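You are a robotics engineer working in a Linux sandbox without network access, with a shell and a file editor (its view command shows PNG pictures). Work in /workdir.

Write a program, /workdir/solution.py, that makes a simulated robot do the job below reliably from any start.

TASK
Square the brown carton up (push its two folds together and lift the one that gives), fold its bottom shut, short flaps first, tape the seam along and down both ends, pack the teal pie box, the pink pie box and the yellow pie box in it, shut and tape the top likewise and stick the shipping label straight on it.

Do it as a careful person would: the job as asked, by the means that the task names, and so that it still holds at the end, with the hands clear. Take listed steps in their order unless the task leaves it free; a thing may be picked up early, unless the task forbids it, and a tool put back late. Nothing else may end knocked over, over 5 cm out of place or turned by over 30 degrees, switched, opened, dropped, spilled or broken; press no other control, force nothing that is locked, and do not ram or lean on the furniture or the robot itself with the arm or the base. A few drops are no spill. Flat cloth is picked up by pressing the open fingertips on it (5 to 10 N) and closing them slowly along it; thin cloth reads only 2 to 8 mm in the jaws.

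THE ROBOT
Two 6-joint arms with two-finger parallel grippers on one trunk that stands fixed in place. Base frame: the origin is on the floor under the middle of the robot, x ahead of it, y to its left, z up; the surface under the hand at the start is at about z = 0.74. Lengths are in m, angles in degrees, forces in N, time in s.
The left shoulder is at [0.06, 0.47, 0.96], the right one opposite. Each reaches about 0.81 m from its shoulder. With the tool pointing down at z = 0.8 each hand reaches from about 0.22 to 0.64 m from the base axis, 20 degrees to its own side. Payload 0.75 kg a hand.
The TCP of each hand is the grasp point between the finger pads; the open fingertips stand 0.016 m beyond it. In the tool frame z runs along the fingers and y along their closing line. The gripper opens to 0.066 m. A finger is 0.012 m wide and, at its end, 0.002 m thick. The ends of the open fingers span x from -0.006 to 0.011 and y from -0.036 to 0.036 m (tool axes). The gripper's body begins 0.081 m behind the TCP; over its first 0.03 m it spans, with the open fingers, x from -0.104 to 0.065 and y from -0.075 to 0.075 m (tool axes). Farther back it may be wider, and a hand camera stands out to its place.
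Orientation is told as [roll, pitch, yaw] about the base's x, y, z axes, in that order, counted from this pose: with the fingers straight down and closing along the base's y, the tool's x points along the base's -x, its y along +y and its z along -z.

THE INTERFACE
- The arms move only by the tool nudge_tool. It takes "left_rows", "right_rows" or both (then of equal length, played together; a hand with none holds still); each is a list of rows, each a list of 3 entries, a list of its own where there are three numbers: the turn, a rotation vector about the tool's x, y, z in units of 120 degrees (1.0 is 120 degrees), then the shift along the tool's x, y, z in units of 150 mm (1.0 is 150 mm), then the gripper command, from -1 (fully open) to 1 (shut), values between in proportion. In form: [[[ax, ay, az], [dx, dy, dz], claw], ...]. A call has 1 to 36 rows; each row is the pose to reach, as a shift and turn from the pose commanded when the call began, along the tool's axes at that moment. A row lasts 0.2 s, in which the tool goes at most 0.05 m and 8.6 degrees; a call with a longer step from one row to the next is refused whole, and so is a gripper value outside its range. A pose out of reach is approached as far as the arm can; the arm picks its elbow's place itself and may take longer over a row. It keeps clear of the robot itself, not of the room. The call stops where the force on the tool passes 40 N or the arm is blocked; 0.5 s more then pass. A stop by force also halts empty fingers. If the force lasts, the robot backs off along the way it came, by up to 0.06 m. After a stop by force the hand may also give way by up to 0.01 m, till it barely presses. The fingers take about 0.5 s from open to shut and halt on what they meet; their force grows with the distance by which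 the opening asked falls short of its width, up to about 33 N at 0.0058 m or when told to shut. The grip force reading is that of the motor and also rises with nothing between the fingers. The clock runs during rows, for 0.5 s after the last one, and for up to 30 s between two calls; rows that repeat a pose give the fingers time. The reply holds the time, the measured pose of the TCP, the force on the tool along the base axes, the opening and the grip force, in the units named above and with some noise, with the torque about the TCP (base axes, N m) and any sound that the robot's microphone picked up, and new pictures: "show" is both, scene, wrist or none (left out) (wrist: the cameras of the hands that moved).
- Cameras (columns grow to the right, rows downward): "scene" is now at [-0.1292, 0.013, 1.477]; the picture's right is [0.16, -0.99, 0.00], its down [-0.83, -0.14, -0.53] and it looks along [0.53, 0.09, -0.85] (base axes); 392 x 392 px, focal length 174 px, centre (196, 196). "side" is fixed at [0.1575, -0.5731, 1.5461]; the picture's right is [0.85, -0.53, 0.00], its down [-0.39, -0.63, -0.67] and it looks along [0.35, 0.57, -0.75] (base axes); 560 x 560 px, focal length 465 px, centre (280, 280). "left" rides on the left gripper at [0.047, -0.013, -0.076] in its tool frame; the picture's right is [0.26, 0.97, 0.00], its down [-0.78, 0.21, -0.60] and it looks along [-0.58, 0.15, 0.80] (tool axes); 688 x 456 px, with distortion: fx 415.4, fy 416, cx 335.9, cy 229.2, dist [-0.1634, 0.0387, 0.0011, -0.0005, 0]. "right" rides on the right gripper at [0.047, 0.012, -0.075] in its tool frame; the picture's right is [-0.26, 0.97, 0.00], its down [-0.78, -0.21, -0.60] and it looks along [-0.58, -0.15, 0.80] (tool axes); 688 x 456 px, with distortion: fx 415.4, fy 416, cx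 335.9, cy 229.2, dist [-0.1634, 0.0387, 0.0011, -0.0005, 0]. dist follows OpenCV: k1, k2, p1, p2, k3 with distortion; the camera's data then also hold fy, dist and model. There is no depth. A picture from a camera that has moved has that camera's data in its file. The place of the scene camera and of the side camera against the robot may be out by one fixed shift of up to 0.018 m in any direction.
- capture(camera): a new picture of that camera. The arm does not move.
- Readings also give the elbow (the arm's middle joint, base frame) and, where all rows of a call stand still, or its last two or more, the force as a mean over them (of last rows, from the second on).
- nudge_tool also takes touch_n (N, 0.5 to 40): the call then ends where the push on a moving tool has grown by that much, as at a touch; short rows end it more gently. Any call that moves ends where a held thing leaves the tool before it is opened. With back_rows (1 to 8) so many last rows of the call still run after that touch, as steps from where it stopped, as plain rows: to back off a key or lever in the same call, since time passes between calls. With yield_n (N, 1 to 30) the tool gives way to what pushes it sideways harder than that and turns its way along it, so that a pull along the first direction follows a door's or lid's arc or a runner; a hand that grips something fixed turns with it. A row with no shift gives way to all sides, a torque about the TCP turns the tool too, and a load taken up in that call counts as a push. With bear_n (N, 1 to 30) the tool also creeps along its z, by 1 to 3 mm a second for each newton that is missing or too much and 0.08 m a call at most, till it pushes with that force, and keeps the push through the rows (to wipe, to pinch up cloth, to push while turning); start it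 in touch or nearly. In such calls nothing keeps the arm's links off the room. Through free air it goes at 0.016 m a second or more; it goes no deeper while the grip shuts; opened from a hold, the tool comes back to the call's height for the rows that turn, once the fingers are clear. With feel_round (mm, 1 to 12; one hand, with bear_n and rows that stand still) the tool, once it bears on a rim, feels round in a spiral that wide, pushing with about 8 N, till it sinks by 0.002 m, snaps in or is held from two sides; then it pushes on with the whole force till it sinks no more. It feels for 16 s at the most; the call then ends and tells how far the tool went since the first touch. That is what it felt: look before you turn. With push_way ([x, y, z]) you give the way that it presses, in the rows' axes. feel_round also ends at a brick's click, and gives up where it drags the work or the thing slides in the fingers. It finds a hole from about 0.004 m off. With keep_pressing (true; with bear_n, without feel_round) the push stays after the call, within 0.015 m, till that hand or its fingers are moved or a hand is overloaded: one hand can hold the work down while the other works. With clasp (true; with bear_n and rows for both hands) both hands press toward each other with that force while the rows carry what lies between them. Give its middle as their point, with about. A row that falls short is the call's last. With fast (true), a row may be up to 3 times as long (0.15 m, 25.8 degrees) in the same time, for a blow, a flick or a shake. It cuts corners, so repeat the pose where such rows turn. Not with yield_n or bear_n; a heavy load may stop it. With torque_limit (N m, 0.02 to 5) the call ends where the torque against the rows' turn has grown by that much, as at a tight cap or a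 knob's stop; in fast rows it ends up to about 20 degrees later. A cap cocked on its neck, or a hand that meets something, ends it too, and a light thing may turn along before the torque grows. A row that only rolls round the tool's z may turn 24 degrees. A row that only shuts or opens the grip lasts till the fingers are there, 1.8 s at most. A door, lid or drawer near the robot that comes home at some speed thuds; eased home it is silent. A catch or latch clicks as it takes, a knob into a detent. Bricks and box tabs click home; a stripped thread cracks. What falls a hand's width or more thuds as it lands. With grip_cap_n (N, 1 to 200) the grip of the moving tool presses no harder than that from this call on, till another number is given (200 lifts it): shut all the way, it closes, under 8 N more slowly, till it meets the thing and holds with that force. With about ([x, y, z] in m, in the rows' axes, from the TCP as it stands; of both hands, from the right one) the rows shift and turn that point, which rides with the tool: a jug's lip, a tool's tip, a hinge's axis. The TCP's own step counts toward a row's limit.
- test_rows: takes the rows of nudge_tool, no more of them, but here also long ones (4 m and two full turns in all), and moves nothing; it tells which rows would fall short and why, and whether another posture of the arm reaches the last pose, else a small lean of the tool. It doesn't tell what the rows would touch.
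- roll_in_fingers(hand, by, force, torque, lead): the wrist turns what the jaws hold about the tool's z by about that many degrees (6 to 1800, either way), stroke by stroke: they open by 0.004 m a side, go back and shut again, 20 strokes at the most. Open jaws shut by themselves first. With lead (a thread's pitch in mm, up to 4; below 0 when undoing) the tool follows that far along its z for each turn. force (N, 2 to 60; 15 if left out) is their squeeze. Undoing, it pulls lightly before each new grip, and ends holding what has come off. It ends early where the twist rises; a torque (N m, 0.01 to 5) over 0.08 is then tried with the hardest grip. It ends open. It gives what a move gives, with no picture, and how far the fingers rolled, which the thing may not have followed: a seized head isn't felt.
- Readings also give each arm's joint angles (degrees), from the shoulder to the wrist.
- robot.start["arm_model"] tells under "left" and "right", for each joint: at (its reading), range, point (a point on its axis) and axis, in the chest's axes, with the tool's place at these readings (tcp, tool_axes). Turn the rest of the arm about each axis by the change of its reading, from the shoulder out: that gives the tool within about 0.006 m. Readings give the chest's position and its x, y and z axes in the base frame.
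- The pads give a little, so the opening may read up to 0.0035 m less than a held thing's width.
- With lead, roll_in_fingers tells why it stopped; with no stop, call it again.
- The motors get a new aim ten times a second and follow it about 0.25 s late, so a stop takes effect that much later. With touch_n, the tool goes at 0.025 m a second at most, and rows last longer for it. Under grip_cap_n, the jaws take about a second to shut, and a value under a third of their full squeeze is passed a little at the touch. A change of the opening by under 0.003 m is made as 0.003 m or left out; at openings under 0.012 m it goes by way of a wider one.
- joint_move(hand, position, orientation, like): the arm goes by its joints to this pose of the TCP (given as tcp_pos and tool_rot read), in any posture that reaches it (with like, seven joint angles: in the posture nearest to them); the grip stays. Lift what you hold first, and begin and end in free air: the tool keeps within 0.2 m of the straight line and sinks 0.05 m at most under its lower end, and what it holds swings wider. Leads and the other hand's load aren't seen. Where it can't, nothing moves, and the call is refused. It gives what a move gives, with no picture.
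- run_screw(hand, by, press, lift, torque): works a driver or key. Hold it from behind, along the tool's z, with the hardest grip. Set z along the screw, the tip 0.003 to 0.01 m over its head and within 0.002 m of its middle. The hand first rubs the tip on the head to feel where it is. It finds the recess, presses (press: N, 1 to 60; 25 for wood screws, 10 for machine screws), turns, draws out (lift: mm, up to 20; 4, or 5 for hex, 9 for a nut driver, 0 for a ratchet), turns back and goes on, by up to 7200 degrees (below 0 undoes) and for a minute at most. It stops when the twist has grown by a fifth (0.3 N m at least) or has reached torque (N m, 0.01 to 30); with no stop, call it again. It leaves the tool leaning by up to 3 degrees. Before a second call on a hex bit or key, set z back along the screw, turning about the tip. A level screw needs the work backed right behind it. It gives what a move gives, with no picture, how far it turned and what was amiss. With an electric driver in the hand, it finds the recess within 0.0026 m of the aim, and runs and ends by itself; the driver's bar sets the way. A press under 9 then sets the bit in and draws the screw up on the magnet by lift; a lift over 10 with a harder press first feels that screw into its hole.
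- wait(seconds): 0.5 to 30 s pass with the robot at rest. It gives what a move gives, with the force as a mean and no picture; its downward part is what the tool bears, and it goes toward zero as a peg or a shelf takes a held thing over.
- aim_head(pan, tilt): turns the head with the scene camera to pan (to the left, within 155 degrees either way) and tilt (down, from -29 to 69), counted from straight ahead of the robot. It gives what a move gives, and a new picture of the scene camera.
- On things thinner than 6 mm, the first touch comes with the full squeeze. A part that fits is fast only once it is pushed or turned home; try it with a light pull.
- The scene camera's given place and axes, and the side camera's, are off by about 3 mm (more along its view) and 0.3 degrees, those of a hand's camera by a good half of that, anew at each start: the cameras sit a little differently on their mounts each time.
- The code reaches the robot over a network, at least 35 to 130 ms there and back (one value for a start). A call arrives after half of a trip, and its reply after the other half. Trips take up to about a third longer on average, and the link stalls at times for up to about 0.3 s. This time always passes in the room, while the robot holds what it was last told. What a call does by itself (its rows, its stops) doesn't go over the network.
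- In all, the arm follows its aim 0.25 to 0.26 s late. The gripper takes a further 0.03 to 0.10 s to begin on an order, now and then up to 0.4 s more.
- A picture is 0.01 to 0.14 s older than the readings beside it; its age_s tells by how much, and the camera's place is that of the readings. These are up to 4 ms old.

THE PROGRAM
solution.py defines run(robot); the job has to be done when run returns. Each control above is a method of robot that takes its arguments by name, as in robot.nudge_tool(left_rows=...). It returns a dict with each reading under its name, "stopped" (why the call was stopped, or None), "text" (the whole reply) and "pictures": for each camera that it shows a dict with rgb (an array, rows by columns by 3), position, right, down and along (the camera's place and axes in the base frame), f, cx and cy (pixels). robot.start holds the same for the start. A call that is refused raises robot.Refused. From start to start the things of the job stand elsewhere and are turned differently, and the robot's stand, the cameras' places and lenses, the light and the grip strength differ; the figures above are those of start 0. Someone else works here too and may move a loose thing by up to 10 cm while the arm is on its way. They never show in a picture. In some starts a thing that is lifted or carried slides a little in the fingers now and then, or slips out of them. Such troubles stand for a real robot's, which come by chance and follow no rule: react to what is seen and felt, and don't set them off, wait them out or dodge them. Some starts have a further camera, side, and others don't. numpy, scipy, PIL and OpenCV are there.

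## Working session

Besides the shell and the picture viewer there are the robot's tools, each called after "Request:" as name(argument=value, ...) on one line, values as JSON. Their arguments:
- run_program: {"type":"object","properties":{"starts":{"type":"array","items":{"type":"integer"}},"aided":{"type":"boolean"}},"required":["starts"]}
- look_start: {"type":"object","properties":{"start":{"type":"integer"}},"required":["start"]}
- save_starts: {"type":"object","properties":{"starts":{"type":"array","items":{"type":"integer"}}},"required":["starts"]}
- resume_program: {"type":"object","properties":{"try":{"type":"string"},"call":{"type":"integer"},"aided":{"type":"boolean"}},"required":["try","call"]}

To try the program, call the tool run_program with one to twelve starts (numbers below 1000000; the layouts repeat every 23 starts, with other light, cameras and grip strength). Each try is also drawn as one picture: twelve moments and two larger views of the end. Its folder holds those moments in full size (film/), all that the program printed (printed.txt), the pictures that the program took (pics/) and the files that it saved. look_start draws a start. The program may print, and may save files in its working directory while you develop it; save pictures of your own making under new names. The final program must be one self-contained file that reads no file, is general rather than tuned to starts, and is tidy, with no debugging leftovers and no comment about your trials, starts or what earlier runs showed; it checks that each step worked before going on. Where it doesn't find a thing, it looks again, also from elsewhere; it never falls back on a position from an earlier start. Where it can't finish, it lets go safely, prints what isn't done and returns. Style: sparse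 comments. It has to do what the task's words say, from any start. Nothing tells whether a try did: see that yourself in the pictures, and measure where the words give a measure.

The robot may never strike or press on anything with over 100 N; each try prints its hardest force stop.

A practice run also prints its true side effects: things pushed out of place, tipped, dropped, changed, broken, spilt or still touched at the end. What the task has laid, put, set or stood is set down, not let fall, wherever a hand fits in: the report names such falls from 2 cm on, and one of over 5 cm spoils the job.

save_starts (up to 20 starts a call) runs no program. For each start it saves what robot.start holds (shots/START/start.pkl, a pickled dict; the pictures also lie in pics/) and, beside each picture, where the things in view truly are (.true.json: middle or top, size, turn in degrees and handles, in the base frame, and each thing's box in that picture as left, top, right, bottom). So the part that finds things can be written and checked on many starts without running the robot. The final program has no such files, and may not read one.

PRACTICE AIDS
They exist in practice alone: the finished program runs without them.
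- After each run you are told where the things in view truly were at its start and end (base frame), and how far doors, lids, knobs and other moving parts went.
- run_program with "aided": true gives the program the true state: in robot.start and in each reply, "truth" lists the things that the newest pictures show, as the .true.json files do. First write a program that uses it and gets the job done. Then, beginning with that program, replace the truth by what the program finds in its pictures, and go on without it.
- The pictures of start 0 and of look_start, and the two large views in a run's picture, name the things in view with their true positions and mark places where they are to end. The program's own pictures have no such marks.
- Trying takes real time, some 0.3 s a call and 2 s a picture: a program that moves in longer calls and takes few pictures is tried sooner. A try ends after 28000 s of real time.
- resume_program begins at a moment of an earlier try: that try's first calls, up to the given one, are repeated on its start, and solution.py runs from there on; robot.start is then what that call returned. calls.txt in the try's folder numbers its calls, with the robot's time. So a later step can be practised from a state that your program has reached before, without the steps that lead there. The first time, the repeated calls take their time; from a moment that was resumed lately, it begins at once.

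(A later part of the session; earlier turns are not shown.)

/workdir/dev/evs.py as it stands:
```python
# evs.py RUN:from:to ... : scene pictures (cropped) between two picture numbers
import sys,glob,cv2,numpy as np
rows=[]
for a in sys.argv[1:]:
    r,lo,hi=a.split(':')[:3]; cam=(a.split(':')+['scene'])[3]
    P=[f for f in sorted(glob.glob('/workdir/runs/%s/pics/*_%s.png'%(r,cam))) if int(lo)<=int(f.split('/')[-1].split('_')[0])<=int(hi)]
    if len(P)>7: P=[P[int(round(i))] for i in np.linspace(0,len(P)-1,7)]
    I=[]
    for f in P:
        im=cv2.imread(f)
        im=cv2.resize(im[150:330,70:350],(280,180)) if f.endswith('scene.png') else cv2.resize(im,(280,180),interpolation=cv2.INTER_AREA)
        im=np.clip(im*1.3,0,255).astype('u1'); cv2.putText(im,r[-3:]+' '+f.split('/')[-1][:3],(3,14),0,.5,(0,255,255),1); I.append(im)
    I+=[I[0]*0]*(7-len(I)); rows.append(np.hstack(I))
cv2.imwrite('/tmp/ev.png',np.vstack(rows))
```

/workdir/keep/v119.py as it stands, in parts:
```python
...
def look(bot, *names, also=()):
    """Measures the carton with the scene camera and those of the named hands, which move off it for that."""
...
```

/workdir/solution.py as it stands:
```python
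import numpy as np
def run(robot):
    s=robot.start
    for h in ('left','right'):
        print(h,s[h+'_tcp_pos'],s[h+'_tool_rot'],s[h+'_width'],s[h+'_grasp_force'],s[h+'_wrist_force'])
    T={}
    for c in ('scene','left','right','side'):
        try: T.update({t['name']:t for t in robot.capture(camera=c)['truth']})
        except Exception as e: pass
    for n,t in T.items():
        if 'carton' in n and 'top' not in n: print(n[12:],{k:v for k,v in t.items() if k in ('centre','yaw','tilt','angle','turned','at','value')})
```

Request:
resume_program(try="120_start132", call=137, aided=true)

```text
start 132: the program ran to its end; ended at 227 s after 4 calls; force stops 0; side effects: order carton back bottom is still touched; picture: runs/123_start132/film.png
truly, at the start (base frame, m): brown carton middle [0.454, -0.095, 0.742], turned -94.0 degrees; pie box middle [0.512, 0.238, 0.762], turned 83.0 degrees; brown carton inside top [0.409, -0.092, 0.818], turned -94.0 degrees; pie box middle [0.433, 0.248, 0.762], turned 83.0 degrees; pie box middle [0.353, 0.257, 0.762], turned 83.0 degrees; shipping label middle [0.615, 0.063, 0.815], turned -91.0 degrees; brown carton left bottom flap middle [0.371, -0.059, 0.748], turned to 0.0 degrees (shut 90.0, open 0.0); brown carton front bottom flap middle [0.365, -0.089, 0.742], turned to 0.0 degrees (shut 90.0, open 0.0); brown carton left wall middle [0.456, -0.065, 0.748], turned to 2.0 degrees (shut 90.0, open 0.0); brown carton back bottom flap middle [0.356, -0.239, 0.751], turned to 0.0 degrees (shut 90.0, open 0.0); brown carton back wall middle [0.444, -0.245, 0.751], turned to 178.0 degrees (shut 90.0, open 0.0); brown carton left top flap middle [0.541, -0.07, 0.748], turned to 0.0 degrees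 (shut 90.0, open 0.0); brown carton front top flap middle [0.543, -0.101, 0.742], turned to 0.0 degrees (shut 90.0, open 0.0); brown carton back top flap middle [0.533, -0.25, 0.751], turned to 0.0 degrees (shut 90.0, open 0.0); order tray middle [0.433, 0.248, 0.745], turned -7.0 degrees; label feeder middle [0.641, 0.062, 0.777], turned -91.0 degrees
truly, at the end (base frame, m): brown carton middle [0.326, -0.123, 0.867], turned -90.0 degrees; pie box middle [0.512, 0.238, 0.762], turned 83.0 degrees; brown carton inside top [0.403, -0.123, 0.911], turned -90.0 degrees; pie box middle [0.433, 0.248, 0.762], turned 83.0 degrees; pie box middle [0.353, 0.257, 0.762], turned 83.0 degrees; shipping label middle [0.615, 0.063, 0.815], turned -91.0 degrees; brown carton back bottom flap middle [0.479, -0.148, 0.955], turned to -1.6 degrees (shut 90.0, open 0.0); brown carton left bottom flap middle [0.401, -0.029, 0.951], turned to 0.8 degrees (shut 90.0, open 0.0); brown carton right bottom flap middle [0.402, -0.243, 0.951], turned to -0.4 degrees (shut 90.0, open 0.0); brown carton back wall middle [0.477, -0.148, 0.866], turned to 100.0 degrees (shut 90.0, open 0.0); brown carton left wall middle [0.402, -0.029, 0.866], turned to 80.0 degrees (shut 90.0, open 0.0); brown carton right wall middle [0.402, -0.242, 0.866], turned to 80.0 degrees (shut 90.0, open 0.0); brown carton front bottom flap middle [0.326, -0.123, 0.955], turned to -0.0 degrees (shut 90.0, open 0.0); brown carton back top flap middle [0.48, -0.148, 0.778], turned to -4.0 degrees (shut 90.0, open 0.0); brown carton right top flap middle [0.402, -0.242, 0.782], turned to 0.0 degrees (shut 90.0, open 0.0); brown carton left top flap middle [0.4, -0.036, 0.782], turned to 11.4 degrees (shut 90.0, open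 0.0)
truly, parts that move: brown carton left bottom flap turns from 90 (shut) to 0 (open) degrees: 0 at the start, 0 to 0.8 on the way, 0.8 at the end; brown carton front bottom flap turns from 90 (shut) to 0 (open) degrees: 0 at the start, 0 to 0 on the way, -0 at the end; brown carton left wall turns from 90 (shut) to 0 (open) degrees: 2 at the start, 2 to 89.2 on the way, 80 at the end; brown carton back bottom flap turns from 90 (shut) to 0 (open) degrees: 0 at the start, -1.6 to 0 on the way, -1.6 at the end; brown carton back wall turns from 90 (shut) to 0 (open) degrees: 178 at the start, 90.8 to 178 on the way, 100 at the end; brown carton left top flap turns from 90 (shut) to 0 (open) degrees: 0 at the start, 0 to 11.4 on the way, 11.4 at the end; brown carton front top flap turns from 90 (shut) to 0 (open) degrees: 0 at the start, 0 to 0 on the way, -0 at the end; brown carton back top flap turns from 90 (shut) to 0 (open) degrees: 0 at the start, -4.1 to 0 on the way, -4 at the end
left [0.4504, -0.003, 0.9869] [-33.2, -24.8, -1.6] 0.0 25.0 [6.7, -7.6, -2.1]
right [0.4795, -0.1985, 0.9661] [1.5, -11.3, 94.7] 0.0024 33.3 [-8.0, -3.7, -0.7]
 {'centre': [0.326, -0.123, 0.867], 'yaw': -90.0, 'tilt': 90}
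 inside {'yaw': -90.0}
 back bottom flap {'centre': [0.479, -0.148, 0.955]}
 left bottom flap {'centre': [0.401, -0.029, 0.951]}
 right bottom flap {'centre': [0.402, -0.243, 0.951]}
 back wall {'centre': [0.477, -0.148, 0.866]}
 left wall {'centre': [0.402, -0.029, 0.866]}
 right wall {'centre': [0.402, -0.242, 0.866]}
 front bottom flap {'centre': [0.326, -0.123, 0.955]}
```

```bash
cd /workdir && cat mv.sh; grep -n "fold_left_short\|crease\|play" runs/118_start121/moves.txt | head -16 | cut -c1-330; grep -l "short flap is caught" runs/*/log.txt runs/*/printed.txt 2>/dev/null
```

```text
#!/bin/sh
# mv.sh RUN from to : compact moves
python3 - "$@" <<'P'
import sys,re,glob
d=glob.glob('/workdir/runs/%s*'%sys.argv[1])[0]; a,b=int(sys.argv[2]),int(sys.argv[3])
for l in open(d+'/moves.txt'):
    n=int(l.split()[0])
    if a<=n<=b:
        ln=re.findall(r'\d+',l[l.index('['):l.index(']')]); r=l[l.index(']')+1:]
        r=re.sub(r'F\[(.*?)\]',lambda m:'F'+','.join('%.0f'%float(x) for x in m[1].split(',')),r); r=re.sub(r'\[(.*?)\]',lambda m:','.join('%.0f'%(1e3*float(x)) for x in m[1].split(',')),r); r=re.sub(r'w0\.0(\d\d)(\d)',lambda m:'w%d'%round(int(m[1]+m[2])/10),r)
        if len(sys.argv)<5: r=re.sub(r' q\S+','',r)
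        print(n,'L'+([x for x in ln if int(x)>1050] or ln or ['?'])[-1],r.strip())
P
runs/106_start3/log.txt
runs/106_start3/printed.txt
```

```bash
cd /workdir && cp keep/v119.py solution.py
ls runs/120_start133/pics | grep png | sed 's/.png//; s/_scene/s/; s/_left/l/; s/_right/r/' | tr '\n' ' ' | cut -c330-; echo; ls runs/119_start127/pics | grep png | sed 's/.png//; s/_scene/s/; s/_left/l/; s/_right/r/' | tr '\n' ' ' | cut -c430-760; echo;  ls runs/119_start130/pics | grep png | sed 's/.png//; s/_scene/s/; s/_left/l/; s/_right/r/' | tr '\n' ' ' | cut -c430-760
```

```text
341s 342l 343r 345r 350s 366s 367l 368r 371s 372l 373r 375l 377s 386s 387l 388r 390s 408s 409l 410r 412l 414l 420s 433s 434l 435r 437l 439l 441l 448s 459s 460l 461r 463l 465s 473l 475l 482s 496s 497l 498r 501s 502l 503r 505s 521s 522l 523r 525s 534s 535l 536r 539s 550s 551l 552r 554s 574s 575l 588s 589r 591r 593r 605s 606l 607r 609r 611r 613r 626r 628r 630s 643s 644l 657s 658r 660r 662r 670r 671s 672s 719r 722s 723l 724r 726r 729s 730l 731r 733l 743s 744r 746s 748r 769s 770l 771r 796s 797l 798r 

419l 421l 428s 441s 442l 443r 445l 447l 449l 456s 472s 473l 474r 476l 478s 487l 489l 495s 496l 497r 500s 501l 502r 504l 506s 515l 517l 531s 532l 533r 536s 537l 538r 540l 542s 551l 553l 559s 571s 572l 573r 576s 577l 578r 580s 598s 599l 600r 602s 614s 615l 616r 619s 630s 631l 632r 634s 653s 654l 667s 668r 670r 672r 682r 683s 684s 7

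435r 437s 456s 457l 458r 460l 462l 468s 481s 482l 483r 485l 487l 489l 500s 501l 502r 505s 506l 507r 509l 511l 513l 520s 534s 535l 536r 538l 540l 542s 550l 552l 559s 575s 576l 577r 580s 581l 582r 584s 605s 606l 607r 609s 618s 619l 620r 623s 634s 635l 636r 638s 657s 658l 671s 672r 674r 676r 690r 691s 692s 736r 739s 740l 741r 743r 7
```

```bash
cd /workdir && python3 dev/evs.py 120_start133:574:672 120_start133:589:662:right 119_start127:500:571 119_start127:504:553:left 119_start130:456:505 119_start130:457:501:left 120_start137:500:580
```

```text
(no output)
```

View /tmp/ev.png

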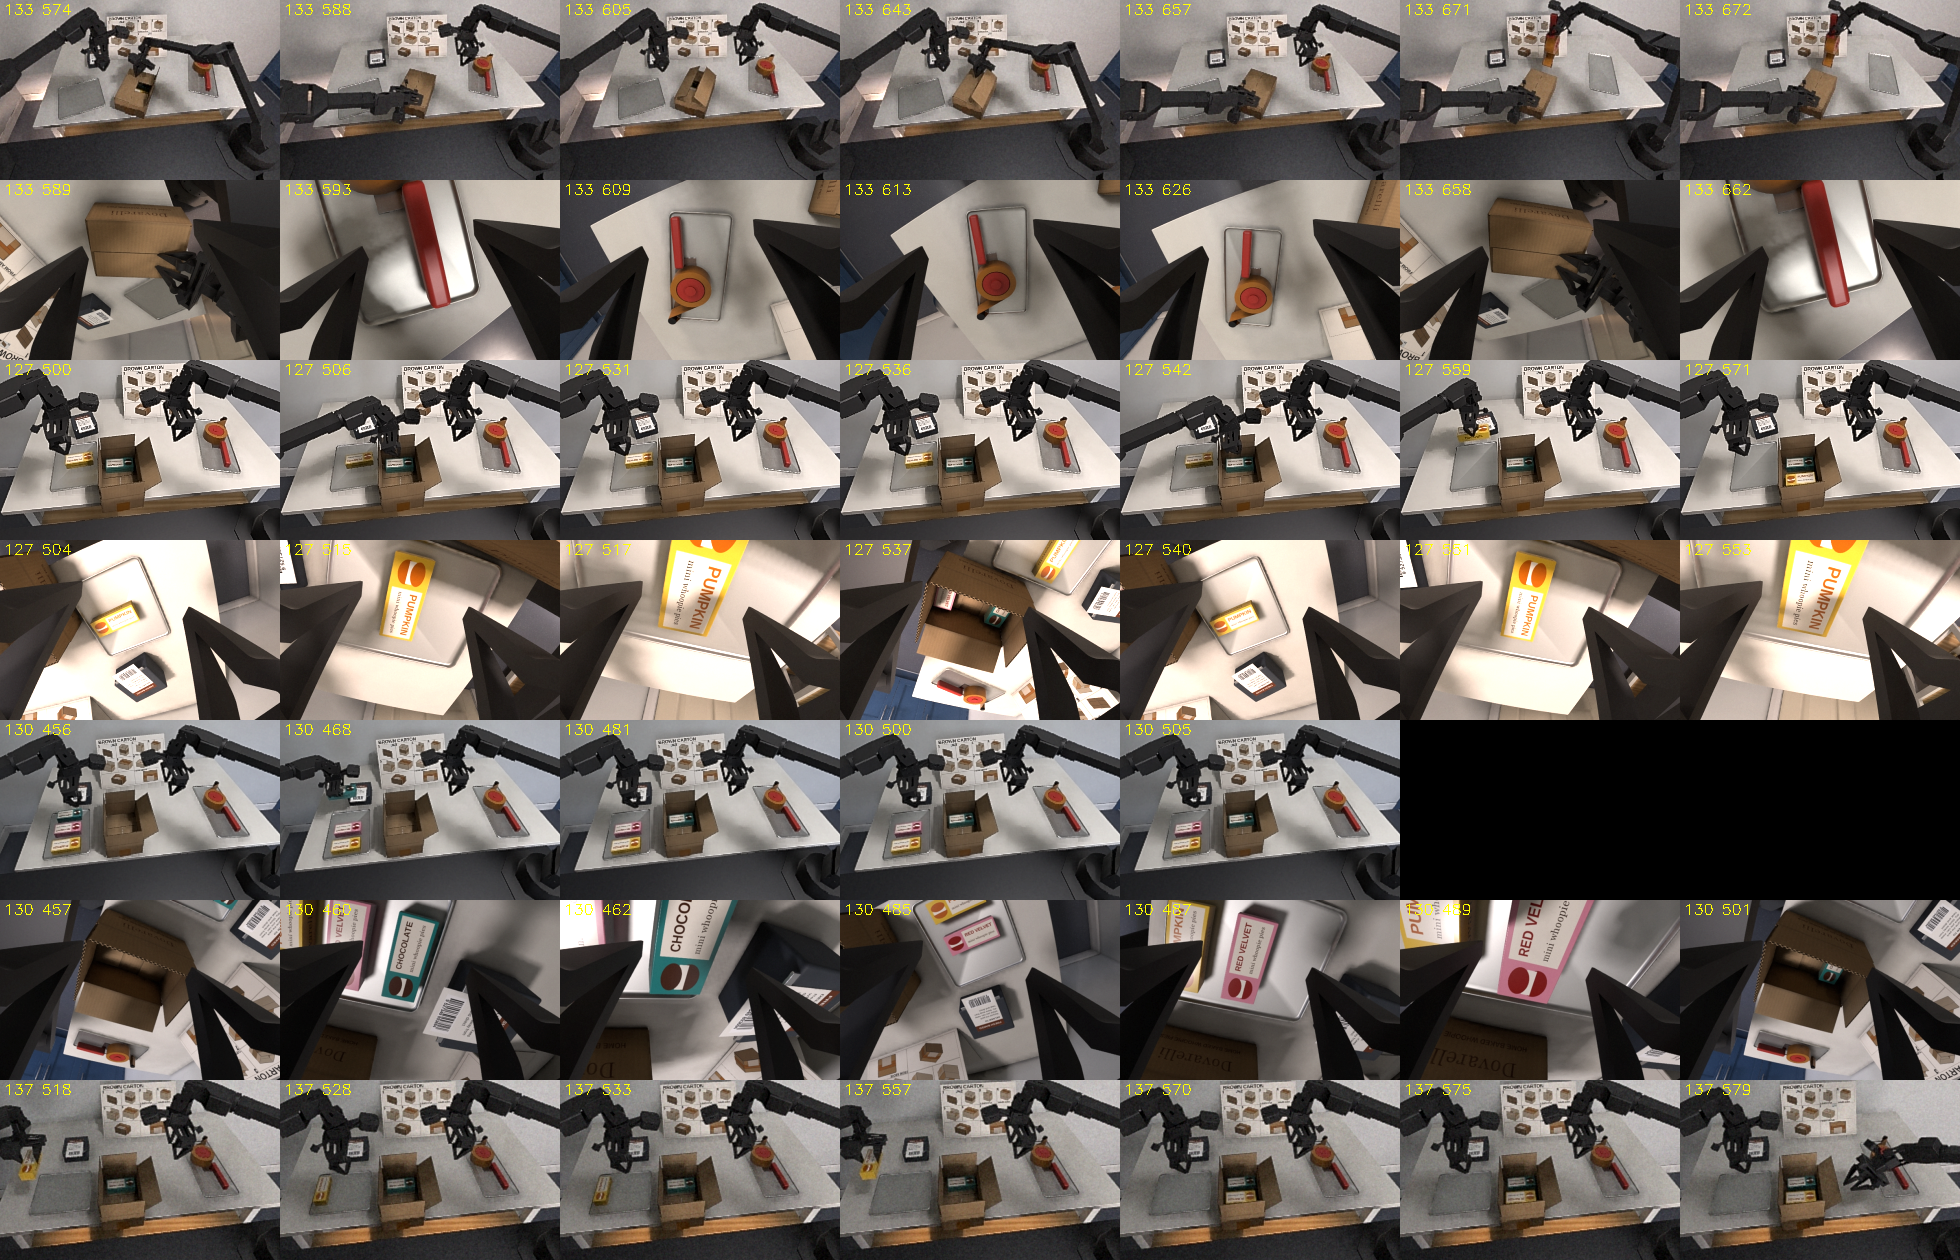

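```bash
cd /workdir && cmp solution.py keep/v119.py && echo "final in place"; df -h /workdir | tail -1
```

```text
final in place
/dev/vda        252G   13G   69G  16% /
```

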